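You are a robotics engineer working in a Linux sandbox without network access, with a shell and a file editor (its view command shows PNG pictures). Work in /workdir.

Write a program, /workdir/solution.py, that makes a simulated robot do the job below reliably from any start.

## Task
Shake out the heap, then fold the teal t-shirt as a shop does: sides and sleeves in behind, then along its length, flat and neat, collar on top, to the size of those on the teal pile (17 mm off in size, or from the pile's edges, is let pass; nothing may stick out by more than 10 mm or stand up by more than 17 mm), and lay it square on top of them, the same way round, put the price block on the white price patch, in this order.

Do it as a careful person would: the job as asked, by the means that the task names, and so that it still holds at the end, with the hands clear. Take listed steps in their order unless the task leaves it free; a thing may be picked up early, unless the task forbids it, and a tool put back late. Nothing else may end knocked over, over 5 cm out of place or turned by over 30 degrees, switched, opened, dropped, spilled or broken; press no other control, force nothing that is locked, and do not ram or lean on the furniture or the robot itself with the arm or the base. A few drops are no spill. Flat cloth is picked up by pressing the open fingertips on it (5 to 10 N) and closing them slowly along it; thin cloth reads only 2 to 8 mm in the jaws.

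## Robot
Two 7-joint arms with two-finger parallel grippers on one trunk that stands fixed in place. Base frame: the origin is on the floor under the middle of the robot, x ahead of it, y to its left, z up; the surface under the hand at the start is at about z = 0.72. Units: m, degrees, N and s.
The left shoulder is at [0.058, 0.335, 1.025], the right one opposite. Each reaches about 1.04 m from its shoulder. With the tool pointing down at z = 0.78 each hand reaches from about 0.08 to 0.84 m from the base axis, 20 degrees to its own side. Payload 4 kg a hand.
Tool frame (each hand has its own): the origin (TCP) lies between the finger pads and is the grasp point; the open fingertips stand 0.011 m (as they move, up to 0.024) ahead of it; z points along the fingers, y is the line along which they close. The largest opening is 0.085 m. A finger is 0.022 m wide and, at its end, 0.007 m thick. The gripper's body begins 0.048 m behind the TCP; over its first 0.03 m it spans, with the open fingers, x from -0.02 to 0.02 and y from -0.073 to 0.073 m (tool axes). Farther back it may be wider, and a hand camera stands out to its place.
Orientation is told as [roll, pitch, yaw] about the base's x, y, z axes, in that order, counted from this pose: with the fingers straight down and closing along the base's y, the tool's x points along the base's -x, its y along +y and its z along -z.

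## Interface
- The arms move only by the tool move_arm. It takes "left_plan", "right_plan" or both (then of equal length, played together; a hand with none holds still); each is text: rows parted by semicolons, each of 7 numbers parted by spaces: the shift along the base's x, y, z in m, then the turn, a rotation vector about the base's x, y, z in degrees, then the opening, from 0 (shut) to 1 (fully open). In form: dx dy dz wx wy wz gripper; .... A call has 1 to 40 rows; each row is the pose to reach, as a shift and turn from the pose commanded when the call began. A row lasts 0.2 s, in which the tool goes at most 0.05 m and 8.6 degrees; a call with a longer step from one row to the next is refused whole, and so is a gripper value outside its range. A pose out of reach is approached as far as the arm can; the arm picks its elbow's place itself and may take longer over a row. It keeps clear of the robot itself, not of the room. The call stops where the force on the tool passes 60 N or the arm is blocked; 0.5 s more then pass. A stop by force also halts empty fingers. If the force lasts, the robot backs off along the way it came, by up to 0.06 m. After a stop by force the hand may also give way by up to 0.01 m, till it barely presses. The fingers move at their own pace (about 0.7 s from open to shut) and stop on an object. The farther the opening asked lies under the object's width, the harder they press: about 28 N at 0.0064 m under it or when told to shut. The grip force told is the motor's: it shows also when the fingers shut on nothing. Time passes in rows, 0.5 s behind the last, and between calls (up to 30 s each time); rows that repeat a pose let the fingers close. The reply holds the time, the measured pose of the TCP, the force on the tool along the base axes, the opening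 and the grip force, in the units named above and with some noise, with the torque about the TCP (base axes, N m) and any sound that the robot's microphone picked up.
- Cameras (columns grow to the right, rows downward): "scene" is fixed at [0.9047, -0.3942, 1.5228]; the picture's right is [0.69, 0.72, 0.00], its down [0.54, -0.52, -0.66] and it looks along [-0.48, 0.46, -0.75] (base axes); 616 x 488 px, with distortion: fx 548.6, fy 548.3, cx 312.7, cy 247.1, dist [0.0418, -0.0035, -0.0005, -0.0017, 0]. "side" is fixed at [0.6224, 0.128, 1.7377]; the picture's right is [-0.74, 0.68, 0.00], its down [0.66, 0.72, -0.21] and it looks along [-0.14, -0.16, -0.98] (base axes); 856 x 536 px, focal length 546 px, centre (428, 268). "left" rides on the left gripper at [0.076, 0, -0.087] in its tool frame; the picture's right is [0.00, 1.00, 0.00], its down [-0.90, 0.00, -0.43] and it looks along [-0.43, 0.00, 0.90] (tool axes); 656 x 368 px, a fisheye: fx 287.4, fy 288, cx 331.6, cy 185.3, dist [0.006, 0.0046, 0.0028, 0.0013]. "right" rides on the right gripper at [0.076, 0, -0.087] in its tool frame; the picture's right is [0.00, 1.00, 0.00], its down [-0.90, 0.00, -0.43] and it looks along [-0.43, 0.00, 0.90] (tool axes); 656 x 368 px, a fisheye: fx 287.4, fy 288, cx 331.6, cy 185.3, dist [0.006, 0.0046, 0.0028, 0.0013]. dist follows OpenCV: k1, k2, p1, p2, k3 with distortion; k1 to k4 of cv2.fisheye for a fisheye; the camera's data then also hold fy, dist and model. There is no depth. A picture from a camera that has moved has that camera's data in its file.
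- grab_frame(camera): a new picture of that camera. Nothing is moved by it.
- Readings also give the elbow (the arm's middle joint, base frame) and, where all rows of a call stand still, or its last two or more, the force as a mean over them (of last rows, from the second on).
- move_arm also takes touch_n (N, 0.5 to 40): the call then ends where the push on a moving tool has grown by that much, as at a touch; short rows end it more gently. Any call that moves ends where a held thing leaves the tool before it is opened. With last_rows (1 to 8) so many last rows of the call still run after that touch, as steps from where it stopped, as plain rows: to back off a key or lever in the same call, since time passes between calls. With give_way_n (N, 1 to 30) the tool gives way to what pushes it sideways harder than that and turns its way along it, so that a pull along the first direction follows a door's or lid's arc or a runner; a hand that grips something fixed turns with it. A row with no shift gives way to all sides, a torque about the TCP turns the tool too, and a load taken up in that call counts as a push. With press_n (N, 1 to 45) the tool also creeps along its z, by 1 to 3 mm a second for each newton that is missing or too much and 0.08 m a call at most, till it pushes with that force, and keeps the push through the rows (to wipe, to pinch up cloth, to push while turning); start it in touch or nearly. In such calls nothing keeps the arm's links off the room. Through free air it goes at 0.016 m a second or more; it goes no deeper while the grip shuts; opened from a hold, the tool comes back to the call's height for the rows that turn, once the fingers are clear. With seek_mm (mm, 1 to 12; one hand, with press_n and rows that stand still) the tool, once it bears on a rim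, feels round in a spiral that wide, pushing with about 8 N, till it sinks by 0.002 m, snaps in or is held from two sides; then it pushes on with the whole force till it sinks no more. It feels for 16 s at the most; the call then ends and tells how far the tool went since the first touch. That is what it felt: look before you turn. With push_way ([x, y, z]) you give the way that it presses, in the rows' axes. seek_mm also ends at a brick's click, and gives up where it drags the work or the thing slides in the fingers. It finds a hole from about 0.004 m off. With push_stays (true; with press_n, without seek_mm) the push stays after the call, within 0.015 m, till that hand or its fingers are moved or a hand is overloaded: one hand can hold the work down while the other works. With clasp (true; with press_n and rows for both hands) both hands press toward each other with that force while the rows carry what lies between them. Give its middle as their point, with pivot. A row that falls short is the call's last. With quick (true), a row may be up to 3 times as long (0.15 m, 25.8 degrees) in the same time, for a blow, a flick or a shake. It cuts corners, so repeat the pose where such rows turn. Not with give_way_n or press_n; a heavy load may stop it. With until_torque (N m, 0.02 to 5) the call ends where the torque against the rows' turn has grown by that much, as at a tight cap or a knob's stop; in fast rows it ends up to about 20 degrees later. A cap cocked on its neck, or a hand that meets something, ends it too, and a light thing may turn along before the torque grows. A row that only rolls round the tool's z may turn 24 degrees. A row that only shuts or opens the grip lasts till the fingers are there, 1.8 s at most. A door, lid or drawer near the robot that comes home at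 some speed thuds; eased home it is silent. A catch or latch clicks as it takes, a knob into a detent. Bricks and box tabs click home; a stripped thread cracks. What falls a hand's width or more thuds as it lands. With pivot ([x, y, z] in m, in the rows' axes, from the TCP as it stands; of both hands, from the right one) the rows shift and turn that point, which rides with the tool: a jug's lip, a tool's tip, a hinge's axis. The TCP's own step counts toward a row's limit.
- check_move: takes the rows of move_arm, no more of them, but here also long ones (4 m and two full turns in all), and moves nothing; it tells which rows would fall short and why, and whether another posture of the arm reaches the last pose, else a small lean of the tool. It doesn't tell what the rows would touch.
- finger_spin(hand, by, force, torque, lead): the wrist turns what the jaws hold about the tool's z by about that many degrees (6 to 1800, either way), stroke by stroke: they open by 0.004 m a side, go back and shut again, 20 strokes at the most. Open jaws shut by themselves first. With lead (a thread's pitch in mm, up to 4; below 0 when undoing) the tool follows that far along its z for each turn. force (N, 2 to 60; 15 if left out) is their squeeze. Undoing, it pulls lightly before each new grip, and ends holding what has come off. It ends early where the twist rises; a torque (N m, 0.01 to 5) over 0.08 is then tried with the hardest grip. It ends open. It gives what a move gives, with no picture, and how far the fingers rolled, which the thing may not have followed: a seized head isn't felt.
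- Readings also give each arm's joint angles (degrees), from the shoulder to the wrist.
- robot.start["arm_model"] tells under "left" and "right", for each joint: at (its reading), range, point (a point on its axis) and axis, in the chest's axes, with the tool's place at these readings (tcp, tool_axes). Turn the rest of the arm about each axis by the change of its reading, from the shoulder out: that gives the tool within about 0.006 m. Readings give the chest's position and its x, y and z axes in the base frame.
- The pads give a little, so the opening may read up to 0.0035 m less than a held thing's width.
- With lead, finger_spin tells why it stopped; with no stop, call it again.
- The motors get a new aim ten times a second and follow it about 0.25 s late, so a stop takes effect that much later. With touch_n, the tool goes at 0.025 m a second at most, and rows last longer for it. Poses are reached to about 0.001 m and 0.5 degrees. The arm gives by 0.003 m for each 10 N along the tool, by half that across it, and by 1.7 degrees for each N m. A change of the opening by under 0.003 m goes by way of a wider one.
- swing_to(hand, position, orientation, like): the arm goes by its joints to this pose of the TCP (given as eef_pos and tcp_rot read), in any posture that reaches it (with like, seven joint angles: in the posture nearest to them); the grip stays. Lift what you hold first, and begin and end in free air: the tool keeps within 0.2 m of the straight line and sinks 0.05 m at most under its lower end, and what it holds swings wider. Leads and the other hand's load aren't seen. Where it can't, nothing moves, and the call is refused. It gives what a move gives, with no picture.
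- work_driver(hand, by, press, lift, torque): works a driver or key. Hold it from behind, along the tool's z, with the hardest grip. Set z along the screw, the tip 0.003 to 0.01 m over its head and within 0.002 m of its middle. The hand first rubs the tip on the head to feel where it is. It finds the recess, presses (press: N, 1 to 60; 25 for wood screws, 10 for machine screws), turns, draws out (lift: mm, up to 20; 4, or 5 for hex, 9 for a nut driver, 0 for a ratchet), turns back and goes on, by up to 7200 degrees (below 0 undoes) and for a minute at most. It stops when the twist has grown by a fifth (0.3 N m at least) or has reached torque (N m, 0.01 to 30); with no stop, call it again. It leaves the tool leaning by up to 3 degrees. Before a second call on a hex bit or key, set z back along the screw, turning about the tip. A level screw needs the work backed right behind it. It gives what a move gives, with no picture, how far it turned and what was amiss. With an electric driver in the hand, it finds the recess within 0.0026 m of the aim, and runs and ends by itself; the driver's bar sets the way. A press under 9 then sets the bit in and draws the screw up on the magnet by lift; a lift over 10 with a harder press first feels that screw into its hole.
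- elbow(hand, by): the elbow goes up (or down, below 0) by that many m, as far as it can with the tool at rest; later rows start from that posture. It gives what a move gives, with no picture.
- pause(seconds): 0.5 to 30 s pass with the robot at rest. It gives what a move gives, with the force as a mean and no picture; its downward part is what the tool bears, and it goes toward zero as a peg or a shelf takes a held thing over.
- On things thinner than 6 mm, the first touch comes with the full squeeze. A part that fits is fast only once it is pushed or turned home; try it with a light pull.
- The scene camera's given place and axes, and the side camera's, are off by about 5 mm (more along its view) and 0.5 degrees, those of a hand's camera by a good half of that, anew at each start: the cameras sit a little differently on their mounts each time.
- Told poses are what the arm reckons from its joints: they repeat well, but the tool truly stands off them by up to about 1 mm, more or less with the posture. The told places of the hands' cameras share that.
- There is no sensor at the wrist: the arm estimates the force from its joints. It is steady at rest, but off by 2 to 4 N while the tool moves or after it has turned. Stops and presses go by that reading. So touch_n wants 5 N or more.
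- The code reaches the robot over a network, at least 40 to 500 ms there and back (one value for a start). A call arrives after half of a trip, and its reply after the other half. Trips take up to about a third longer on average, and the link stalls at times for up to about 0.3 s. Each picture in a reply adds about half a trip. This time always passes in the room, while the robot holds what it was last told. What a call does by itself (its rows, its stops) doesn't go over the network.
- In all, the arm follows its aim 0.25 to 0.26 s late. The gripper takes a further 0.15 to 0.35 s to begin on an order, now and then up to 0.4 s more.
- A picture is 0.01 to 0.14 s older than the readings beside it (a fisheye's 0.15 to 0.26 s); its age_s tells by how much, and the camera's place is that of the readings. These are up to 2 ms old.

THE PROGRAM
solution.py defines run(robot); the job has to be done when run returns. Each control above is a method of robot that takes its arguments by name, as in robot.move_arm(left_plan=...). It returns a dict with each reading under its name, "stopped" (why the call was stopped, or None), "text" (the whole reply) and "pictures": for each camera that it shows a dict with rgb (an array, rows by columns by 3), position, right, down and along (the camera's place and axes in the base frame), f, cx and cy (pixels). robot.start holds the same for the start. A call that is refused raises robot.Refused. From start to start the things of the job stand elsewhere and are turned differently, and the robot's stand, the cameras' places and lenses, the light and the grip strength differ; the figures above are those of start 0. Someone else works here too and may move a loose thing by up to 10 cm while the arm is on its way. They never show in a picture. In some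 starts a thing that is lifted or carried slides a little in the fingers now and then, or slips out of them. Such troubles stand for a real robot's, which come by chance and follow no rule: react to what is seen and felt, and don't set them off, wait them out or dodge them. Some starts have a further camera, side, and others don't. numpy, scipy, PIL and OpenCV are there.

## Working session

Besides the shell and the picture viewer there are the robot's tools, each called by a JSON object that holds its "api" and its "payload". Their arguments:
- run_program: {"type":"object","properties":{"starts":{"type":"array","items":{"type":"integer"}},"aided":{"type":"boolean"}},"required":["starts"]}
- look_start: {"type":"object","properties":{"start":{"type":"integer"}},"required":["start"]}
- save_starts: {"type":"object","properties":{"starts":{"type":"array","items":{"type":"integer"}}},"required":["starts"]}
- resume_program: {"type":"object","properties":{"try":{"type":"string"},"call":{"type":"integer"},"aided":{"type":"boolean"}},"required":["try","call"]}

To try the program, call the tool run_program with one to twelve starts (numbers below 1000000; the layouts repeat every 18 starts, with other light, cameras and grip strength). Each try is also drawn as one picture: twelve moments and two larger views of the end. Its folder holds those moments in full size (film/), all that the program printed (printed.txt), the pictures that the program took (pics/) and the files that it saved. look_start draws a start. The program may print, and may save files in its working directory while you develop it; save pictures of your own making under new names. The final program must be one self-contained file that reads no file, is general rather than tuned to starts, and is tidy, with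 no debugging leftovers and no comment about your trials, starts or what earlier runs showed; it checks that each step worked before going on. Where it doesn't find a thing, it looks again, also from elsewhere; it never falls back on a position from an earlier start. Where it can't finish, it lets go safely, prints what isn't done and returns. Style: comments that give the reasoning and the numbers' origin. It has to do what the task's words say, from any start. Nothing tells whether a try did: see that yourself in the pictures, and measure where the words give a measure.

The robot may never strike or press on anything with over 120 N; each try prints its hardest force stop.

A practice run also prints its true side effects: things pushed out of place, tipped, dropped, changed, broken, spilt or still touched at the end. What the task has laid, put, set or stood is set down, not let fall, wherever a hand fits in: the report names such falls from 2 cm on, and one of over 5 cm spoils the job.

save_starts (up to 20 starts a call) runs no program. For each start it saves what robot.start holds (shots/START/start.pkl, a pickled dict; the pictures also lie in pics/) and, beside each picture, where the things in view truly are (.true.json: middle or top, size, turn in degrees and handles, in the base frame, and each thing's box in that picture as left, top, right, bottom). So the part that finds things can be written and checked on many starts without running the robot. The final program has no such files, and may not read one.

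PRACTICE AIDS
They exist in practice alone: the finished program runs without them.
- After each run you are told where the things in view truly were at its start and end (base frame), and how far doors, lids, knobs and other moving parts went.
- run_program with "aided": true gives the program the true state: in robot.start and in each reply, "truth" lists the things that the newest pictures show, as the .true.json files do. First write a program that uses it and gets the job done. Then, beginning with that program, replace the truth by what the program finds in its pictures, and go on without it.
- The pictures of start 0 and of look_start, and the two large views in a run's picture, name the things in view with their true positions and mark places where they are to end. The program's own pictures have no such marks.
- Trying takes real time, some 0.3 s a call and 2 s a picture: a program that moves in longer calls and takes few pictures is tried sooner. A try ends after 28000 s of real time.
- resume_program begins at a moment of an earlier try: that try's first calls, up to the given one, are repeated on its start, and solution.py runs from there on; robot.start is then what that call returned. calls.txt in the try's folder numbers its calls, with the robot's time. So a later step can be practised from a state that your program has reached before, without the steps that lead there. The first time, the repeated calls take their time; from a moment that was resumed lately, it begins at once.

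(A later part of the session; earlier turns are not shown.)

```bash
cd /workdir; cat src/d_fold.py src/e_lay.py
```

```text
# ---------------------------------------------------------------------------------------------------- Sides in

# The sides are pinched so far from the hem: at the shoulder and just over the hem.
STATIONS = (0.35, 0.045)
# There the strip is made narrower than the pile by this much, since the shoulders spread when laid on the lower half.
NARROWER = np.array([0.018, 0.001])


def tuck(arms, side, shoulder, hem):
    """Folds one side (1 is the left) in behind, along the line through a place at the shoulder and one at the hem."""
    angle = bearing(shoulder - hem)
    outward = heading(angle + 90 * side)

    def at(out, height, opening=0.0, **pace):
        # Once lifted, each hand pulls by 5 mm, lest the line sag and the fold come out hollow.
        taut = 0.005 * heading(angle) * (height > 0)
        # The right hand works under the left arm; for the left side it leans more to pass beneath it.
        lean = 40 if side > 0 else 30
        return {"left": reach("left", above(shoulder + out * outward + taut, height), opening, 30, angle - 8),
                "right": reach("right", above(hem + out * outward - taut, height), opening, lean, angle + 12), **pace}

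    arms.move({**at(0, 0.2, 0.42), "right": tips_at(above((hem[0], 0), 0.18), tool(5, 25), 0.42)})
    grips = {h: (place, at(0, 0)[h][1]) for h, place in zip(HANDS, (shoulder, hem))}
    pinch(arms, grips, dwell=3)
    # A pleat of the front alone reads 2 mm; the back has to come along.
    thin = {h: grips[h] for h in HANDS if arms.width(h) < 0.0025}
    note("tuck", [round(arms.width(h) * 1000, 1) for h in HANDS])  # DEV
    if thin:
        unpinch(arms, thin, 0.42)
        pinch(arms, thin, 0.5, dwell=5)
        note("again", [round(arms.width(h) * 1000, 1) for h in HANDS])  # DEV
    # The line goes in as far as it goes up, so the rest lies still. At 0.165 m the sleeve hangs free; any higher
    # than the strip is wide, the other side's fold would be lifted and unroll.
    arms.move(at(-0.03, 0.06), at(-0.107, 0.145), at(-0.173, 0.165))
    arms.move(at(-0.155, 0.132), at(-0.07, 0.055), at(-0.015, 0.03), at(-0.002, 0.012), speed=0.15)
    arms.check_hold(*HANDS)
    # The fingers open only a little and leave outward, which draws the pleat flat.
    arms.move(at(0.002, 0.012, 0.25), at(0.007, 0.012, 0.25, rows=3), at(0.035, 0.014, 0.25, rows=3),
              at(0.035, 0.1, 0.25),
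              {**at(0, 0.2, 1.0), "right": tips_at(above((hem[0], -0.05), 0.2), tool(5, 25), 1.0)})


def see_front(arms, pile, hands=HANDS):
    cloth = see_shirt(arms, pile, hands)
    if not cloth or cloth.print_share < 0.6:
        raise Setback("the shirt no longer lies print up")
    report(cloth)  # DEV
    return cloth


def fold_sides(arms, cloth, pile):
    """Tucks in the left side, then the right one, whose line is measured off from the first fold.

    A fold rolls out beyond its pinches as their pleats open: the first by 10 mm, the second, which draws the
    first one back a little, by 5 mm net.
    """
    body, _ = cloth.body()
    report(cloth)  # DEV
    widths = pile.size[1] - NARROWER
    tuck(arms, 1, *body.world(np.transpose([STATIONS, widths / 2 - 0.010])))
    cloth = see_front(arms, pile)
    body = cloth.behind_collar(Frame(cloth.print_place, body.angle), SHIRT_LENGTH)
    first = np.array([cloth.edges(body, ahead)[0] for ahead in STATIONS])
    note("first", first.round(3))  # DEV
    if np.abs(first - widths / 2).max() > 0.025:
        raise Setback("the left side has not gone in")
    tuck(arms, -1, *body.world(np.transpose([STATIONS, first - widths + 0.005])))


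def see_strip(arms, pile):
    """The shirt with both sides in. The camera that measures the pile is asked first, so that its errors cancel."""
    strip = see_front(arms, pile, ("right", "left"))
    body, length = strip.body()
    excess = strip.widths(body, np.arange(0.04, 0.37, 0.02)) - pile.size[1] + NARROWER.mean()
    if length < 0.40 or np.abs(excess).max() > 0.03:
        raise Setback("the sides are not folded in evenly")
    return strip


# ---------------------------------------------------------------------------------------------------- Onto the pile


def stereo_pair(arms, place):
    """Two pictures of a place from above, 0.1 m apart, taken well clear of the shelf that begins at y = -0.4."""
    return [look_down(arms, "right", [place[0] - 0.11, max(place[1], -0.27) + aside, 1.03]) for aside in (0.06, -0.04)]


class Pile:
    """The pile of folded shirts: its frame (from its middle toward the collar), its size and its top."""

    def __init__(self, arms):
        # A guess at the height serves to find the pile; the true one is then felt.
        self.top = TABLE + 0.05
        self.locate(arms)
        arms.move({"right": tips_at([*self.frame.world((-0.04, 0)), self.top + 0.03], tool(0, 15), 0.3)})
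        arms.move({"right": arms.shifted("right", -0.06 * UP)}, speed=0.015, touch_n=6)
        if not arms.last["stopped"]:
            raise Setback("the pile is not to be felt where it is seen")
        self.top = arms.tips("right")[2]
        note("top", self.top)  # DEV
        arms.move({"right": arms.shifted("right", 0.1 * UP)})

    def locate(self, arms):
        """Finds the pile from afar and measures it from near, 15 mm under its top, where its round edges are widest."""
        for place in ([0.60, -0.21, 1.08], [0.66, -0.05, 1.1], [0.55, -0.3, 1.14]):
            found = pile_outline([look_down(arms, "right", place)], self.top - 0.015)
            found = found and pile_outline(stereo_pair(arms, found[0].origin), self.top - 0.015)
            if found:
                self.frame, self.size = found
                note("pile", self.frame.origin.round(3), round(self.frame.angle, 1), self.size.round(3))  # DEV
                return
        raise Setback("the pile is not to be seen")

    def clear(self, arms):
        """Takes the shirt off the pile again; lifted by its neck, it falls open."""
        fetch(arms, self.frame.world((self.size[0] / 2 - 0.03, 0)))
        self.locate(arms)

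    def hides(self, picture, z):
        """The part of the map at a height that the pile, with 12 mm to spare, covers in a picture."""
        corners = self.frame.world((self.size / 2 + 0.012) * [(1, 1), (1, -1), (-1, -1), (-1, 1)])
        eye = np.asarray(picture["position"])
        shadow = eye[:2] + (corners - eye[:2]) * (eye[2] - z) / (eye[2] - self.top)
        return hull(np.vstack([corners, shadow]))


# At the cross fold the fingertips are only 90 mm apart, so the hands lean away from each other like a V.
# Over the pile the left one, which reaches across, leans more.
PINCH_LEANS, CARRY_LEANS = (26, 14), (42, 16)


def abreast(frame, half, leans, ahead, z, pitch, opening=0.0):
    """Poses for both hands side by side on a line across a frame; the jaws close, and the hands pitch, along it."""
    poses = {}
    for hand, lean in zip(HANDS, leans):
        point = np.append(frame.world((ahead, SIDE[hand] * half)), z)
        choices = [tips_at(point, tool(frame.angle + 90, -SIDE[hand] * (lean + more), -min(pitch + more, 75)), opening)
                   for more in range(30)]
        poses[hand] = min(choices, key=lambda pose: max(wrist_distance(hand, pose), REACH))
        if wrist_distance(hand, poses[hand]) > REACH + 0.02:
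            raise Setback("a place is out of the %s arm's reach" % hand)
    return poses


def cross_line(strip, pile):
    """The frame of the cross fold, square to the half that stays on top, and how far to its sides to pinch.

    That half is 9 mm longer than the pile, about half of what the collar's tips stand over the neck.
    The pinches sit 40 mm inside the edges, in the middle of the sides that lie underneath.
    """
    body, _ = strip.body()
    stations = np.linspace(0.18, 0.36, 10)
    slope, offset = np.polyfit(stations, [strip.edges(body, x).mean() for x in stations], 1)
    fold = strip.behind_collar(Frame(body.world((0, offset)), body.angle + np.degrees(slope)), pile.size[0] + 0.009)
    half = np.ptp(strip.edges(fold, 0)) / 2 - 0.04
    note("fold", fold.origin.round(3), round(fold.angle, 1), round(half, 3))  # DEV
    return fold, half


def pinch_across(arms, pile):
    """Pinches the strip at its cross fold, through all four layers, which read over 4.2 mm; returns that line."""
    for _ in range(3):
        fold, half = cross_line(see_strip(arms, pile), pile)
        grips = abreast(fold, half, PINCH_LEANS, 0, TABLE, 0)
        arms.move({"right": rest_pose("right")}, abreast(fold, half + 0.06, PINCH_LEANS, -0.06, TABLE + 0.2, 0, 0.65))
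        pinch(arms, {h: (fold.world((0, SIDE[h] * half)), grips[h][1]) for h in HANDS}, 0.65, dwell=4)
        note("cross", [round(arms.width(h) * 1000, 1) for h in HANDS])  # DEV
        if min(arms.width(h) for h in HANDS) > 0.0042:
            return fold, half
        unpinch(arms, HANDS, 0.65)
    raise Setback("the pinch does not take the sides that lie underneath")


def fold_onto_pile(arms, fold, half, pile):
    """Lifts the strip by its cross fold till both halves hang back to back, and trails them onto the pile."""
    # The fold rises toward the collar, so the upper half is peeled off the table and its sleeves are not dragged out.
    peel = ((0.02, 0.05, 5), (0.1, 0.10, 30), (0.2, 0.17, 45), (0.22, 0.24, 55), (0.2, 0.31, 55))
    arms.move(*(abreast(fold, half, PINCH_LEANS, x, TABLE + z, pitch) for x, z, pitch in peel), speed=0.15)
    arms.check_hold(*HANDS)
    # The cloth falls a degree to the left of the hands' way, and the fold bulges by 3 mm.
    near = Frame(pile.frame.world((0.003 - pile.size[0] / 2, 0)), pile.frame.angle - 1)

    def at(ahead, height, pitch, opening=0.0, **pace):
        return {**abreast(near, half, CARRY_LEANS, ahead, pile.top + height, pitch, opening), **pace}

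    # The collar comes to rest over the pile's far edge; then the fold sinks at 45 degrees to the near edge.
    length = pile.size[0]
    arms.move(at(length, length + 0.033, 68), at(length, length + 0.018, 68, rows=3))
    arms.check_hold(*HANDS)
    arms.move(at(length - 0.007, length - 0.032, 64), at(0.13, 0.10, 48), at(0.04, 0.035, 45), at(0.014, 0.008, 45),
              speed=0.15)
    # The jaws rise as they open, so that the lower finger spares the pile, and slide out backward.
    arms.move(at(0.011, 0.013, 45, 0.3, rows=2), at(0.008, 0.016, 45, 0.3, rows=2), at(-0.03, 0.018, 45, 0.3, rows=4),
              at(-0.045, 0.12, 45, 0.3), {"left": reach("left", [0.62, 0.05, 0.97], 1.0, 50)})
    arms.swing("left", rest_pose("left"))


class Packet:
    """The folded shirt on the pile, as a new pair of pictures shows it; all places are in the pile's frame."""

    def __init__(self, arms, pile):
        pictures = stereo_pair(arms, pile.frame.origin)
        x, y = pile.size / 2
        grid = pile.frame.world(np.moveaxis(np.mgrid[-x:x:CELL, -y:y:CELL], 0, -1))
        # The outline is taken at half the packet's thickness. The pile's round edges look 2 mm smaller than they are.
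        views = [sample(p, level(MAP, pile.top + 0.012)) for p in pictures]
        parts = [teal_parts(view) for view in views]
        if not all(parts):
            raise Setback("the pile is not to be seen")
        masks = [max(part, key=lambda mask: at_places(mask * 1.0, grid).sum()) for part in parts]
        cloth = Cloth(views[0], masks[0] & masks[1])
        self.rim, self.half = pile.frame.local(cloth.rim), pile.size / 2 + 0.002
        self.overhang = np.array([self.rim.max(0), -self.rim.min(0)]) - self.half
        # Heights count only away from the edges and the neck, whose steps look different in the two pictures.
        heights = relief(pictures, grid, pile.top + np.arange(-0.01, 0.07, 0.001))
        heights, places = ndimage.median_filter(heights[::3, ::3], 7), pile.frame.local(grid[::3, ::3])
        inner = np.all(np.abs(places) < self.half - 0.025, -1) & (places[..., 0] < 0.065)
        self.places, self.heights = places[inner], heights[inner] - pile.top
        # The pile bears the same print, so only the height tells the shirt from it.
        self.present = np.percentile(self.heights, 70) > 0.01
        self.covers = cloth.print_share > 0.75 and np.percentile(self.heights, 3) > 0.007
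        note("packet", (self.overhang * 1000).round().tolist(), (np.percentile(self.heights, [0, 3, 50, 97, 100]) * 1000).round(), round(cloth.print_share, 2), self.flares(), np.round(self.humps(), 3).tolist())  # DEV

    def flares(self):
        """Where to push on each side that reaches over 7 mm past the pile, as (place along the pile, side)."""
        found = []
        for side in (1, -1):
            out = side * self.rim[:, 1] - self.half[1]
            if out.max() > 0.007:
                found += [(ahead, side) for ahead in (-0.08, -0.03, 0.02, 0.07)
                          if np.any(out[np.abs(self.rim[:, 0] - ahead) < 0.025] > 0.004)]
        return found

    def humps(self):
        """Places, 35 mm apart at least, that stand over the top's usual level by half of the 17 mm let pass."""
        found = []
        for i in np.argsort(-self.heights)[:np.sum(self.heights > np.median(self.heights) + 0.008)]:
            if all(np.linalg.norm(self.places[i] - place) > 0.035 for place in found):
                found.append(self.places[i])
        return found

    def fault(self):
        """What is amiss by the task's measures, which the pictures tell to about 2 mm; None if nothing is."""
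        if not self.covers:
            return "the shirt does not cover the pile with its front"
        if self.overhang.max() > 0.012 or self.overhang.sum(0).max() > 0.017:
            return "the shirt reaches %.0f mm past the pile" % (1000 * self.overhang.max())
        if np.ptp(np.percentile(self.heights, (50, 97))) > 0.015:
            return "a part of the shirt stands up"
        return None


def nudge(arms, pile, flares, depth):
    """Pushes the packet's sides back to a depth within the pile's edges, with the fingertips 6 mm over the pile."""
    path = ((0.033, 0.07, 1), (0.033, 0.006, 2), (0.033, 0.006, 1), (-depth, 0.006, 4), (-depth, 0.006, 2),
            (0.03, 0.006, 2), (0.03, 0.07, 1))

    def point(ahead, side, out, height):
        return np.append(pile.frame.world((ahead, side * (pile.size[1] / 2 + out))), pile.top + height)

    steps = []
    for ahead, side in flares:
        # On the right the hand banks over the pile, away from the shelf.
        axes = reach("right", point(ahead, side, 0.04, 0), 0.0, 15, pile.frame.angle, 8 if side > 0 else -36)[1]
        steps += [{"right": tips_at(point(ahead, side, out, height), axes), "rows": rows} for out, height, rows in path]
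    arms.move(*steps)


def pat(arms, pile, places):
    """Presses the air out of the packet at these places; 5 mm is about what its eight layers take when squeezed."""
    steps = []
    for place in map(pile.frame.world, places):
        axes = reach("right", [*place, pile.top], 0.15, 15, pile.frame.angle, -10)[1]
        steps += [{"right": tips_at([*place, pile.top + z], axes, 0.15)} for z in (0.06, 0.02, 0.005, 0.005, 0.06)]
    arms.move(*steps)


def finish(arms, pile):
    """Squares the packet up and pats it flat, looking it over each time; returns what is still amiss, or None."""
    packet = Packet(arms, pile)
    places = [(s * x, s * 0.055) for s in (1, -1) for x in (-0.08, -0.025, 0.025, 0.075)] + [(-0.02, 0), (0.04, 0)]
    # A side that springs back is pushed a little deeper each time.
    for depth in (0.002, 0.004, 0.006, 0.008):
        if not packet.covers or not (places or packet.flares()):
            break
        nudge(arms, pile, packet.flares(), depth)
        pat(arms, pile, places)
        packet = Packet(arms, pile)
        places = packet.humps()
    return packet.fault()
```

```bash
cd /workdir; cat src/f_block.py src/y_main.py src/z_dev.py; cat dev/final.sh
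```

```text
# ---------------------------------------------------------------------------------------------------- The price block

# Places for the block: the corner that the spread shirt never covers, and a spot that both hands reach.
PARKING, HANDOVER = Frame((0.55, 0.37), 90), Frame((0.58, 0.03), 90)


def search(arms, finder, views):
    """Looks for a thing from one (hand, place) after another."""
    for hand, place in views:
        frame = finder(look_down(arms, hand, place))
        if frame:
            note("label", finder.__name__, frame.origin.round(3), round(frame.angle))  # DEV
            return frame
    return None


def find_block(arms, near=None):
    """The hand on the block's side, and the block's frame as that hand sees it from close by and right above."""
    views = [("left", [0.57, 0.25, 1.1]), ("right", [0.57, -0.15, 1.1]), ("left", [0.48, 0.33, 1.0]),
             ("right", [0.5, 0.0, 1.0]), ("right", [0.52, -0.22, 0.95]), ("left", [0.68, 0.2, 1.05])]
    for _ in range(6):
        if near is None:
            block = search(arms, block_in, views)
        else:
            hand = "left" if near[1] > MIDDLE[1] else "right"
            block = search(arms, block_in, [(hand, [near[0] - 0.05, np.clip(near[1], -0.3, 0.34), 0.92])])
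            if block and np.linalg.norm(block.origin - near) < 0.03:
                return hand, block
        near = block.origin if block else None
    raise Setback("the price block is not to be seen")


def move_block(arms, hand, block, goal, floors=(0.0, 0.0)):
    """Carries the block from one floor's height to another's and sets it down by touch, its long side along the goal.

    The left hand takes it by its width, the right one by its length: so their cameras keep off the wall and shelf.
    """
    turn, lean, width = (-90, -10, BLOCK_SIZE[1]) if hand == "left" else (0, 15, BLOCK_SIZE[0])
    wide = (width + 0.03) / FULL_OPENING

    def at(frame, height, opening=0.0, **pace):
        axes = tool(wrap(frame.angle + 90, 180) + turn, lean)
        return {hand: (above(frame.origin, BLOCK_HEIGHT + height), axes, opening), **pace}

    def check_grip():
        if abs(arms.width(hand) - width) > 0.006:
            raise Setback("the price block is not in the %s hand" % hand)

    # Over the table the block rides so low that a slip does no harm. Just short of the board, 0.17 m from the patch,
    # it rises enough to clear the board's edge even if it has slid down to the very fingertips.
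    low, high = floors[0] + 0.009, floors[1] + 0.025
    way = [at(block, low), at(goal, low)]
    if floors[1] > floors[0]:
        gap = block.origin - goal.origin
        brink = Frame(goal.origin + gap * min(1, 0.17 / np.linalg.norm(gap)), goal.angle)
        way[1:] = [at(brink, low), at(brink, high, rows=3), at(goal, high), at(goal, floors[1] + 0.012)]
    # The last 25 mm go by touch, in case the block no longer stands where it was seen.
    arms.move(at(block, 0.09, wide), at(block, floors[0] + 0.025, wide))
    arms.move(at(block, floors[0], wide), touch_n=8)
    try:
        if not arms.last["stopped"]:
            arms.move(at(block, floors[0]))
        check_grip()
        arms.move(*way, speed=0.15)
        check_grip()
        arms.move(at(goal, floors[1] - 0.004), speed=0.012, touch_n=6)
    except Setback as reason:
        print("Setback:", reason)
    arms.move({hand: arms.shifted(hand, opening=wide)}, {hand: arms.shifted(hand, 0.12 * UP, wide)})


def park_block(arms, picture):
    """Moves the block aside if the picture shows it where the shirt will be spread; tells whether it did."""
    block = white_label(picture, TABLE + BLOCK_HEIGHT, BLOCK_SIZE)
    if not block or block.origin[1] < MIDDLE[1] or (block.origin[1] > 0.32 and block.origin[0] < 0.63):
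        return False
    move_block(arms, *find_block(arms, block.origin), PARKING)
    return True


def place_block(arms, pile):
    """Moves the block on, by whichever hand reaches it, till it is seen square in the middle of the patch."""
    # The patch is looked for on the board in front of the pile; the board is 0.23 m wide.
    x, y = pile.frame.world((-0.17, 0))
    views = [("right", [x - 0.04, max(y, -0.27) + aside, z]) for aside, z in ((0.02, 0.98), (0.1, 1.0), (0.0, 1.1))]
    near, patch = None, None
    for _ in range(8):
        hand, block = find_block(arms, near)
        goal, floors = HANDOVER, (0.0, 0.0)
        if hand == "right":
            # The block may hide part of the patch; then the sight of it from a moment ago holds.
            goal = patch = search(arms, patch_in, views) or patch
            if not patch:
                raise Setback("the price patch is not to be seen")
            if np.linalg.norm(block.origin - patch.origin) < 0.01 and abs(wrap(block.angle - patch.angle, 180)) < 15:
                return
            floors = (BOARD_HEIGHT if pile.frame.local(block.origin)[1] < 0.11 else 0.0, BOARD_HEIGHT)
        move_block(arms, hand, block, goal, floors)
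        near = goal.origin
    raise Setback("the price block does not come to stand on its patch")


# ---------------------------------------------------------------------------------------------------- The job


def let_go(arms):
    """After a setback the hands rise and part; the higher one that still holds the shirt lays it down in the middle."""
    holders = [h for h in HANDS if arms.opening[h] == 0 and arms.holds(h)]
    keeper = max(holders, key=lambda h: arms.tips(h)[2], default=None)
    opening = {h: 0.0 if h == keeper else 0.6 for h in HANDS}
    apart = {h: np.array([0.68, 0.05 + 0.18 * SIDE[h], 1.05]) for h in HANDS}
    # They first get clear of the table and of each other, and only then turn.
    rise = {h: np.clip(apart[h] - arms.tips(h), (0, -0.12, 0), (0, 0.12, 0.15)) for h in HANDS}
    arms.move({h: arms.shifted(h, 0.01 * UP, opening[h]) for h in HANDS},
              {h: arms.shifted(h, rise[h], opening[h]) for h in HANDS},
              {h: reach(h, apart[h], opening[h], 40) for h in HANDS})
    withdraw(arms)
    if keeper:
        arms.move({OTHER[keeper]: aside_pose(OTHER[keeper])})
        lay_in_middle(arms, keeper)


def persist(arms, step, tries):
    """Runs a step, and anew after each setback, with the hands made free first."""
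    for attempt in range(tries):
        try:
            if attempt:
                let_go(arms)
            return step()
        except (Setback, arms.robot.Refused) as reason:
            print("Setback:", reason)
    raise GiveUp("it has failed %d times" % tries)


def stack_shirt(arms, pile):
    """Spreads, folds and stacks the shirt, and anew while it turns out badly and time is left."""
    while True:
        fold_sides(arms, shake_out(arms, pile), pile)
        # The pile may have been moved in the meantime.
        pile.locate(arms)
        fold_onto_pile(arms, *pinch_across(arms, pile), pile)
        fault = finish(arms, pile)
        if not fault:
            return
        if arms.last["t"] > LAST_REDO:
            print("Not done well:", fault)
            return
        print("Folding anew:", fault)
        pile.clear(arms)


def main(robot):
    arms = Arms(robot)
    undone = "the shirt is not folded onto the pile, and the price block is not on its patch"
    try:
        persist(arms, lambda: withdraw(arms), 3)
        pile = persist(arms, lambda: Pile(arms), 3)
        persist(arms, lambda: stack_shirt(arms, pile), 20)
        undone = "the price block is not on its patch"
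        persist(arms, lambda: place_block(arms, pile), 3)
        undone = "the hands are not back at rest"
        persist(arms, lambda: arms.move({h: rest_pose(h) for h in HANDS}), 3)
    except GiveUp as reason:
        print("Not done: %s (%s)" % (undone, reason))
        with contextlib.suppress(Setback, robot.Refused):
            let_go(arms)


import time, builtins, os
T0 = time.time()
def note(*a):
    with open('log.txt','a') as f: builtins.print(*a,file=f)
def print(*a):
    note('PRINT',*a); builtins.print(*a)
def variant(robot,n):
    if 'VARIANT' in os.environ: return int(os.environ['VARIANT'])%n
    return int(round(robot.start['left_eef_pos'][0]*1e4)+round(robot.start['right_eef_pos'][1]*1e4))%n
class Spy:
    def __init__(s,robot): s.r=robot; s.start=robot.start; s.Refused=robot.Refused; s.n=0
    def __getattr__(s,name):
        f=getattr(s.r,name)
        def call(**k):
            import traceback
            who='/'.join(fr.name for fr in traceback.extract_stack()[:-1] if fr.name in globals() and fr.name not in ('run','main'))
            r=f(**k); s.n+=1
            if name=='grab_frame':
                t=[o for o in r.get('truth') or [] if o['name']=='teal t-shirt']
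                note('#%d look %s %s'%(s.n,k['camera'],who),*[(o['own_corners'],'neck',o['neck'],'top',o['top_z'],'open',o['lies_open'],'centre',o['centre'],'corners',o['corners']) for o in t])
            elif name!='check_move':
                note('#%d %s %s real %.0f t %.1f'%(s.n,name[:5],who,time.time()-T0,r['t']),'STOP '+str(r['stopped']) if r['stopped'] else '',
                  *['| %s %s w%.1f g%.0f F%s'%(h[0],np.round(r[h+'_eef_pos'],3).tolist(),r[h+'_width']*1e3,r[h+'_gripper_force'],np.round(r[h+'_force']).astype(int).tolist()) for h in HANDS],'@',*[(r[h+'_elbow'],r[h+'_joint angles']) for h in HANDS])
                if r['stopped']: note(r['text'][:300])
            return r
        return call
def run(robot):
    import traceback,warnings; warnings.simplefilter('ignore')
    try: main(Spy(robot))
    except Exception as e: note(traceback.format_exc()); builtins.print('ERR',repr(e)[:200])
def report(c):
    try:
        fr,L=c.body(); note('body',round(c.print_share,2),fr.origin.round(3),round(fr.angle,1),round(L,3),fr.local(c.print_place).round(3)[0],[(c.edges(fr,x)*1000).round().astype(int).tolist() for x in (0.04,0.1,0.18,0.27,0.355)])
    except Setback as e: note('body',e)
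#!/bin/bash
cd /workdir; cat src/[a-y]_*.py | grep -v '# DEV$' | sed 's/^def main(robot):/def run(robot):/' | python3 -c "import sys; sys.stdout.write(sys.stdin.read().rstrip()+'\n')" > ${1:-solution.py}
```

```bash
cd /workdir; grep -q "^LAST_REDO" src/z_dev.py || echo "LAST_REDO, TIME_LIMIT = 900, 1400" >> src/z_dev.py; cat src/[a-z]_*.py > solution.py; python3 -c "import ast;ast.parse(open('solution.py').read())"; timeout 500 python3 dev/mock.py 3 /workdir/dev/patch.py | tail -15
```

```text
call 94 ['pinch_across:983', 'pinch:247'] rows 16 {'arms': 0.032} {'left': [-2, 67, -15, 53, -15, 58, -87], 'right': [20, 73, -15, 38, -3, 57, 71]}
call 95 ['stack_shirt:1250', 'fold_onto_pile:995'] rows 16 {'arms': 0.019} {'left': [-9, 51, -30, 61, -10, 18, -68], 'right': [30, 58, 8, 40, 2, 24, 70]}
call 96 ['stack_shirt:1250', 'fold_onto_pile:1005'] rows 11 {'arms': 0.029, 'post': 0.025} {'left': [17, 65, -36, 51, -7, -3, -64], 'right': [-31, 49, -43, 89, 11, -13, 108]}
call 97 ['stack_shirt:1250', 'fold_onto_pile:1007'] rows 13 {'post': 0.026} {'left': [18, 68, -36, 88, -7, -25, -80], 'right': [-32, 53, -33, 121, 8, -27, 108]}
call 108 ['finish:1103', 'nudge:1083'] rows 40 {'post': 0.022} {'right': [23, 75, 35, 39, 5, 60, -11]}
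call 109 ['finish:1103', 'nudge:1083'] rows 8 {'post': 0.026} {'right': [21, 70, 35, 38, 5, 64, -7]}
mock ok, t 257.5999999999999 calls 155 3:1.0/1.0 12:1.0/0.3 15:1.0/1.0 18:0.4/1.0 19:0.0/1.0 21:0.0/0.8 31:0.0/0.0 35:0.5/0.5 36:1.0/1.0 39:0.4/1.0 40:0.0/1.0 42:0.0/0.8 52:0.0/0.0 56:0.5/0.5 57:1.0/1.0 60:0.0/0.0 64:0.6/0.6 65:1.0/1.0 68:0.4/0.4 69:0.0/0.0 72:1.0/1.0 76:0.4/0.4 77:0.0/0.0 80:1.0/1.0 93:0.7/0.7 94:0.0/0.0 98:1.0/0.3 100:1.0/1.0 106:1.0/0.0 110:1.0/0.1 112:1.0/1.0 118:1.0/0.1 119:1.0/1.0 131:0.7/1.0 133:0.0/1.0 136:0.7/1.0 137:1.0/1.0 143:1.0/0.9 145:1.0/0.0 148:1.0/0.9 149:1.0/1.0
```

{"api": "run_program", "payload": {"starts": [41,46,47,48,50,52,54,38,43,44,45,49]}}

```text
start 41: the program ran to its end; ended at 814 s after 377 calls; force stops 0; side effects: none; picture: runs/041_start41/film.png
truly, at the start (base frame, m): teal t-shirt middle [0.742, 0.123, 0.755], its own corners (two of the hem, then the upper outer ends) [[0.735, 0.08, 0.721], [0.715, 0.13, 0.722], [0.733, 0.239, 0.721], [0.8, 0.084, 0.721]], the middle of its top edge [0.743, 0.153, 0.777], 18% lying open; price block middle [0.546, 0.362, 0.735], turned -73.0 degrees; white price patch top [0.568, -0.249, 0.729], turned -89.0 degrees
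truly, at the end (base frame, m): teal t-shirt middle [0.74, -0.247, 0.782], its own corners (two of the hem, then the upper outer ends) [[0.816, -0.214, 0.777], [0.82, -0.279, 0.776], [0.797, -0.193, 0.788], [0.808, -0.277, 0.782]], the middle of its top edge [0.859, -0.246, 0.772], 29% lying open; price block middle [0.569, -0.249, 0.744], turned -89.0 degrees; white price patch top [0.568, -0.249, 0.729], turned -89.0 degrees; folded teal t-shirt middle [0.751, -0.249, 0.76], turned -88.0 degrees; folded teal t-shirt middle [0.75, -0.245, 0.739], turned -90.0 degrees; market board middle [0.703, -0.247, 0.724], turned -89.0 degrees
Setback: the right hand holds nothing

start 46: the program ran to its end; ended at 503 s after 212 calls; force stops 0; side effects: none; picture: runs/041_start46/film.png
truly, at the start (base frame, m): teal t-shirt middle [0.742, 0.123, 0.755], its own corners (two of the hem, then the upper outer ends) [[0.735, 0.08, 0.721], [0.715, 0.13, 0.722], [0.733, 0.239, 0.721], [0.8, 0.084, 0.721]], the middle of its top edge [0.743, 0.153, 0.777], 18% lying open; price block middle [0.579, 0.379, 0.735], turned -62.0 degrees; white price patch top [0.598, -0.244, 0.729], turned -85.0 degrees; market board middle [0.732, -0.232, 0.724], turned -85.0 degrees; folded teal t-shirt middle [0.78, -0.231, 0.76], turned -84.0 degrees; folded teal t-shirt middle [0.78, -0.224, 0.739], turned -86.0 degrees
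truly, at the end (base frame, m): teal t-shirt middle [0.772, -0.223, 0.782], its own corners (two of the hem, then the upper outer ends) [[0.859, -0.165, 0.776], [0.875, -0.281, 0.772], [0.807, -0.172, 0.793], [0.836, -0.233, 0.781]], the middle of its top edge [0.882, -0.206, 0.772], 28% lying open; price block middle [0.597, -0.242, 0.744], turned -85.0 degrees; white price patch top [0.598, -0.244, 0.729], turned -85.0 degrees; bottle of white paint middle [0.837, -0.48, 1.179], turned -99.0 degrees; folded teal t-shirt middle [0.78, -0.231, 0.76], turned -84.0 degrees; market board middle [0.732, -0.232, 0.724], turned -85.0 degrees; bottle cap middle [0.837, -0.48, 1.256], turned -99.0 degrees; folded teal t-shirt middle [0.78, -0.224, 0.739], turned -86.0 degrees

start 47: the program ran to its end; ended at 378 s after 167 calls; force stops 0; side effects: none; picture: runs/041_start47/film.png
truly, at the start (base frame, m): teal t-shirt middle [0.742, 0.15, 0.755], its own corners (two of the hem, then the upper outer ends) [[0.749, 0.193, 0.721], [0.769, 0.143, 0.722], [0.752, 0.034, 0.721], [0.684, 0.189, 0.721]], the middle of its top edge [0.741, 0.12, 0.777], 18% lying open; price block middle [0.58, 0.37, 0.735], turned -100.0 degrees; white price patch top [0.59, -0.242, 0.729], turned -88.0 degrees
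truly, at the end (base frame, m): teal t-shirt middle [0.764, -0.236, 0.782], its own corners (two of the hem, then the upper outer ends) [[0.845, -0.195, 0.785], [0.866, -0.288, 0.776], [0.803, -0.175, 0.794], [0.803, -0.262, 0.782]], the middle of its top edge [0.871, -0.213, 0.772], 28% lying open; price block middle [0.591, -0.243, 0.744], turned -88.0 degrees; white price patch top [0.59, -0.242, 0.729], turned -88.0 degrees; folded teal t-shirt middle [0.773, -0.239, 0.76], turned -87.0 degrees; market board middle [0.725, -0.238, 0.724], turned -88.0 degrees; folded teal t-shirt middle [0.773, -0.235, 0.739], turned -90.0 degrees

start 48: the program ran to its end; ended at 426 s after 162 calls; force stops 0; side effects: none; picture: runs/041_start48/film.png
truly, at the start (base frame, m): teal t-shirt middle [0.742, 0.123, 0.755], its own corners (two of the hem, then the upper outer ends) [[0.735, 0.08, 0.721], [0.715, 0.13, 0.722], [0.733, 0.239, 0.721], [0.8, 0.084, 0.721]], the middle of its top edge [0.743, 0.153, 0.777], 18% lying open; price block middle [0.568, 0.395, 0.735], turned -64.0 degrees; white price patch top [0.57, -0.237, 0.729], turned -90.0 degrees; market board middle [0.705, -0.235, 0.724], turned -90.0 degrees; folded teal t-shirt middle [0.753, -0.238, 0.76], turned -88.0 degrees; folded teal t-shirt middle [0.752, -0.234, 0.739], turned -91.0 degrees
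truly, at the end (base frame, m): teal t-shirt middle [0.746, -0.234, 0.782], its own corners (two of the hem, then the upper outer ends) [[0.835, -0.205, 0.775], [0.812, -0.283, 0.777], [0.805, -0.202, 0.787], [0.792, -0.263, 0.782]], the middle of its top edge [0.86, -0.214, 0.772], 28% lying open; price block middle [0.571, -0.237, 0.744], turned -90.0 degrees; white price patch top [0.57, -0.237, 0.729], turned -90.0 degrees; folded teal t-shirt middle [0.753, -0.237, 0.76], turned -88.0 degrees; folded teal t-shirt middle [0.752, -0.234, 0.739], turned -91.0 degrees; market board middle [0.705, -0.235, 0.724], turned -90.0 degrees

start 50: the program ran to its end; ended at 554 s after 243 calls; force stops 0; side effects: none; picture: runs/041_start50/film.png
truly, at the start (base frame, m): teal t-shirt middle [0.742, 0.123, 0.755], its own corners (two of the hem, then the upper outer ends) [[0.735, 0.08, 0.721], [0.715, 0.13, 0.722], [0.733, 0.239, 0.721], [0.8, 0.084, 0.721]], the middle of its top edge [0.743, 0.153, 0.777], 18% lying open; price block middle [0.532, 0.344, 0.735], turned -81.0 degrees; white price patch top [0.599, -0.257, 0.729], turned -89.0 degrees
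truly, at the end (base frame, m): teal t-shirt middle [0.778, -0.256, 0.782], its own corners (two of the hem, then the upper outer ends) [[0.851, -0.221, 0.781], [0.856, -0.298, 0.78], [0.832, -0.199, 0.79], [0.834, -0.284, 0.785]], the middle of its top edge [0.898, -0.257, 0.771], 28% lying open; price block middle [0.6, -0.254, 0.744], turned -90.0 degrees; white price patch top [0.599, -0.257, 0.729], turned -89.0 degrees; folded teal t-shirt middle [0.781, -0.258, 0.76], turned -88.0 degrees; market board middle [0.734, -0.256, 0.724], turned -89.0 degrees; folded teal t-shirt middle [0.78, -0.254, 0.739], turned -91.0 degrees

start 52: the program ran to its end; ended at 361 s after 151 calls; force stops 0; side effects: none; picture: runs/041_start52/film.png
truly, at the start (base frame, m): teal t-shirt middle [0.742, 0.123, 0.755], its own corners (two of the hem, then the upper outer ends) [[0.735, 0.08, 0.721], [0.715, 0.13, 0.722], [0.733, 0.239, 0.721], [0.8, 0.084, 0.721]], the middle of its top edge [0.743, 0.153, 0.777], 18% lying open; price block middle [0.558, 0.383, 0.735], turned -85.0 degrees; white price patch top [0.589, -0.218, 0.729], turned -93.0 degrees; market board middle [0.724, -0.226, 0.724], turned -93.0 degrees
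truly, at the end (base frame, m): teal t-shirt middle [0.762, -0.226, 0.782], its own corners (two of the hem, then the upper outer ends) [[0.847, -0.189, 0.782], [0.861, -0.258, 0.772], [0.811, -0.16, 0.788], [0.8, -0.253, 0.783]], the middle of its top edge [0.876, -0.216, 0.772], 28% lying open; price block middle [0.589, -0.221, 0.744], turned -93.0 degrees; white price patch top [0.589, -0.218, 0.729], turned -93.0 degrees; folded teal t-shirt middle [0.771, -0.232, 0.76], turned -92.0 degrees; market board middle [0.724, -0.226, 0.724], turned -93.0 degrees; folded teal t-shirt middle [0.77, -0.231, 0.739], turned -95.0 degrees

start 54: the program ran to its end; ended at 653 s after 251 calls; force stops 0; side effects: none; picture: runs/041_start54/film.png
truly, at the start (base frame, m): teal t-shirt middle [0.745, 0.146, 0.752], its own corners (two of the hem, then the upper outer ends) [[0.666, 0.141, 0.721], [0.738, 0.151, 0.721], [0.794, 0.048, 0.721], [0.69, 0.223, 0.721]], the middle of its top edge [0.829, 0.124, 0.725], 20% lying open; price block middle [0.563, 0.337, 0.735], turned -105.0 degrees; white price patch top [0.568, -0.25, 0.729], turned -90.0 degrees; market board middle [0.703, -0.251, 0.724], turned -90.0 degrees; folded teal t-shirt middle [0.751, -0.254, 0.76], turned -89.0 degrees; folded teal t-shirt middle [0.749, -0.251, 0.739], turned -92.0 degrees
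truly, at the end (base frame, m): teal t-shirt middle [0.741, -0.256, 0.782], its own corners (two of the hem, then the upper outer ends) [[0.822, -0.219, 0.772], [0.815, -0.279, 0.778], [0.802, -0.208, 0.785], [0.795, -0.306, 0.784]], the middle of its top edge [0.86, -0.258, 0.772], 29% lying open; price block middle [0.568, -0.249, 0.744], turned -90.0 degrees; white price patch top [0.568, -0.25, 0.729], turned -90.0 degrees; folded teal t-shirt middle [0.751, -0.254, 0.76], turned -89.0 degrees; folded teal t-shirt middle [0.749, -0.251, 0.739], turned -92.0 degrees; market board middle [0.703, -0.251, 0.724], turned -90.0 degrees

start 38: the program ran to its end; ended at 375 s after 145 calls; force stops 0; side effects: none; picture: runs/041_start38/film.png
truly, at the start (base frame, m): teal t-shirt middle [0.742, 0.124, 0.755], its own corners (two of the hem, then the upper outer ends) [[0.735, 0.08, 0.721], [0.715, 0.13, 0.722], [0.732, 0.24, 0.721], [0.8, 0.084, 0.721]], the middle of its top edge [0.743, 0.153, 0.777], 18% lying open; price block middle [0.573, 0.375, 0.735], turned -108.0 degrees; white price patch top [0.582, -0.236, 0.729], turned -85.0 degrees; market board middle [0.717, -0.225, 0.724], turned -85.0 degrees
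truly, at the end (base frame, m): teal t-shirt middle [0.758, -0.224, 0.781], its own corners (two of the hem, then the upper outer ends) [[0.849, -0.162, 0.779], [0.846, -0.258, 0.777], [0.801, -0.168, 0.785], [0.805, -0.256, 0.776]], the middle of its top edge [0.868, -0.203, 0.772], 28% lying open; price block middle [0.583, -0.236, 0.744], turned -85.0 degrees; white price patch top [0.582, -0.236, 0.729], turned -85.0 degrees; bottle of white paint middle [0.837, -0.48, 1.179], turned -99.0 degrees; folded teal t-shirt middle [0.765, -0.224, 0.76], turned -84.0 degrees; market board middle [0.717, -0.225, 0.724], turned -85.0 degrees; folded teal t-shirt middle [0.765, -0.218, 0.739], turned -87.0 degrees

start 43: the program ran to its end; ended at 335 s after 158 calls; force stops 0; side effects: none; picture: runs/041_start43/film.png
truly, at the start (base frame, m): teal t-shirt middle [0.742, 0.123, 0.755], its own corners (two of the hem, then the upper outer ends) [[0.735, 0.08, 0.721], [0.715, 0.13, 0.722], [0.733, 0.239, 0.721], [0.8, 0.084, 0.721]], the middle of its top edge [0.743, 0.153, 0.777], 18% lying open; price block middle [0.576, 0.358, 0.735], turned -62.0 degrees; white price patch top [0.571, -0.224, 0.729], turned -95.0 degrees; market board middle [0.705, -0.237, 0.724], turned -95.0 degrees; folded teal t-shirt middle [0.752, -0.244, 0.76], turned -94.0 degrees; folded teal t-shirt middle [0.751, -0.245, 0.739], turned -97.0 degrees
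truly, at the end (base frame, m): teal t-shirt middle [0.739, -0.243, 0.782], its own corners (two of the hem, then the upper outer ends) [[0.83, -0.244, 0.778], [0.8, -0.276, 0.783], [0.798, -0.189, 0.788], [0.76, -0.286, 0.787]], the middle of its top edge [0.856, -0.239, 0.774], 28% lying open; price block middle [0.571, -0.221, 0.744], turned -95.0 degrees; white price patch top [0.571, -0.224, 0.729], turned -95.0 degrees; folded teal t-shirt middle [0.752, -0.244, 0.76], turned -94.0 degrees; folded teal t-shirt middle [0.751, -0.245, 0.739], turned -97.0 degrees; market board middle [0.705, -0.237, 0.724], turned -95.0 degrees

start 44: the program ran to its end; ended at 699 s after 288 calls; force stops 0; side effects: none; picture: runs/041_start44/film.png
truly, at the start (base frame, m): teal t-shirt middle [0.742, 0.15, 0.755], its own corners (two of the hem, then the upper outer ends) [[0.749, 0.193, 0.721], [0.769, 0.143, 0.722], [0.752, 0.034, 0.721], [0.684, 0.189, 0.721]], the middle of its top edge [0.741, 0.12, 0.777], 18% lying open; price block middle [0.535, 0.355, 0.735], turned -96.0 degrees; white price patch top [0.597, -0.228, 0.729], turned -94.0 degrees
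truly, at the end (base frame, m): teal t-shirt middle [0.771, -0.244, 0.781], its own corners (two of the hem, then the upper outer ends) [[0.854, -0.226, 0.775], [0.836, -0.293, 0.778], [0.827, -0.188, 0.787], [0.83, -0.291, 0.783]], the middle of its top edge [0.89, -0.248, 0.772], 30% lying open; price block middle [0.597, -0.227, 0.744], turned -94.0 degrees; white price patch top [0.597, -0.228, 0.729], turned -94.0 degrees; bottle of white paint middle [0.837, -0.48, 1.179], turned -99.0 degrees; folded teal t-shirt middle [0.78, -0.243, 0.76], turned -92.0 degrees; market board middle [0.732, -0.237, 0.724], turned -94.0 degrees; folded teal t-shirt middle [0.778, -0.242, 0.739], turned -95.0 degrees
Setback: the right hand holds nothing

start 45: the program ran to its end; ended at 381 s after 168 calls; force stops 0; side effects: none; picture: runs/041_start45/film.png
truly, at the start (base frame, m): teal t-shirt middle [0.742, 0.15, 0.755], its own corners (two of the hem, then the upper outer ends) [[0.749, 0.193, 0.721], [0.769, 0.143, 0.722], [0.752, 0.034, 0.721], [0.684, 0.189, 0.721]], the middle of its top edge [0.741, 0.12, 0.777], 18% lying open; price block middle [0.534, 0.374, 0.735], turned -94.0 degrees; white price patch top [0.569, -0.227, 0.729], turned -91.0 degrees
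truly, at the end (base frame, m): teal t-shirt middle [0.745, -0.231, 0.782], its own corners (two of the hem, then the upper outer ends) [[0.84, -0.204, 0.781], [0.817, -0.255, 0.783], [0.794, -0.174, 0.795], [0.785, -0.269, 0.788]], the middle of its top edge [0.861, -0.217, 0.772], 27% lying open; price block middle [0.569, -0.231, 0.744], turned -91.0 degrees; white price patch top [0.569, -0.227, 0.729], turned -91.0 degrees; folded teal t-shirt middle [0.752, -0.234, 0.76], turned -90.0 degrees; folded teal t-shirt middle [0.75, -0.232, 0.739], turned -93.0 degrees; market board middle [0.704, -0.23, 0.724], turned -91.0 degrees

start 49: the program ran to its end; ended at 447 s after 165 calls; force stops 0; side effects: none; picture: runs/041_start49/film.png
truly, at the start (base frame, m): teal t-shirt middle [0.739, 0.127, 0.752], its own corners (two of the hem, then the upper outer ends) [[0.818, 0.132, 0.721], [0.746, 0.123, 0.721], [0.69, 0.226, 0.721], [0.794, 0.051, 0.721]], the middle of its top edge [0.655, 0.15, 0.725], 20% lying open; price block middle [0.543, 0.35, 0.735], turned -68.0 degrees; white price patch top [0.581, -0.253, 0.729], turned -88.0 degrees; market board middle [0.716, -0.249, 0.724], turned -88.0 degrees; folded teal t-shirt middle [0.764, -0.25, 0.76], turned -87.0 degrees; folded teal t-shirt middle [0.764, -0.246, 0.739], turned -90.0 degrees
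truly, at the end (base frame, m): teal t-shirt middle [0.757, -0.248, 0.781], its own corners (two of the hem, then the upper outer ends) [[0.844, -0.208, 0.78], [0.845, -0.269, 0.775], [0.8, -0.188, 0.785], [0.798, -0.289, 0.781]], the middle of its top edge [0.873, -0.242, 0.772], 28% lying open; price block middle [0.581, -0.249, 0.744], turned -88.0 degrees; white price patch top [0.581, -0.253, 0.729], turned -88.0 degrees; folded teal t-shirt middle [0.764, -0.25, 0.76], turned -87.0 degrees; market board middle [0.716, -0.249, 0.724], turned -88.0 degrees; folded teal t-shirt middle [0.764, -0.246, 0.739], turned -90.0 degrees
```

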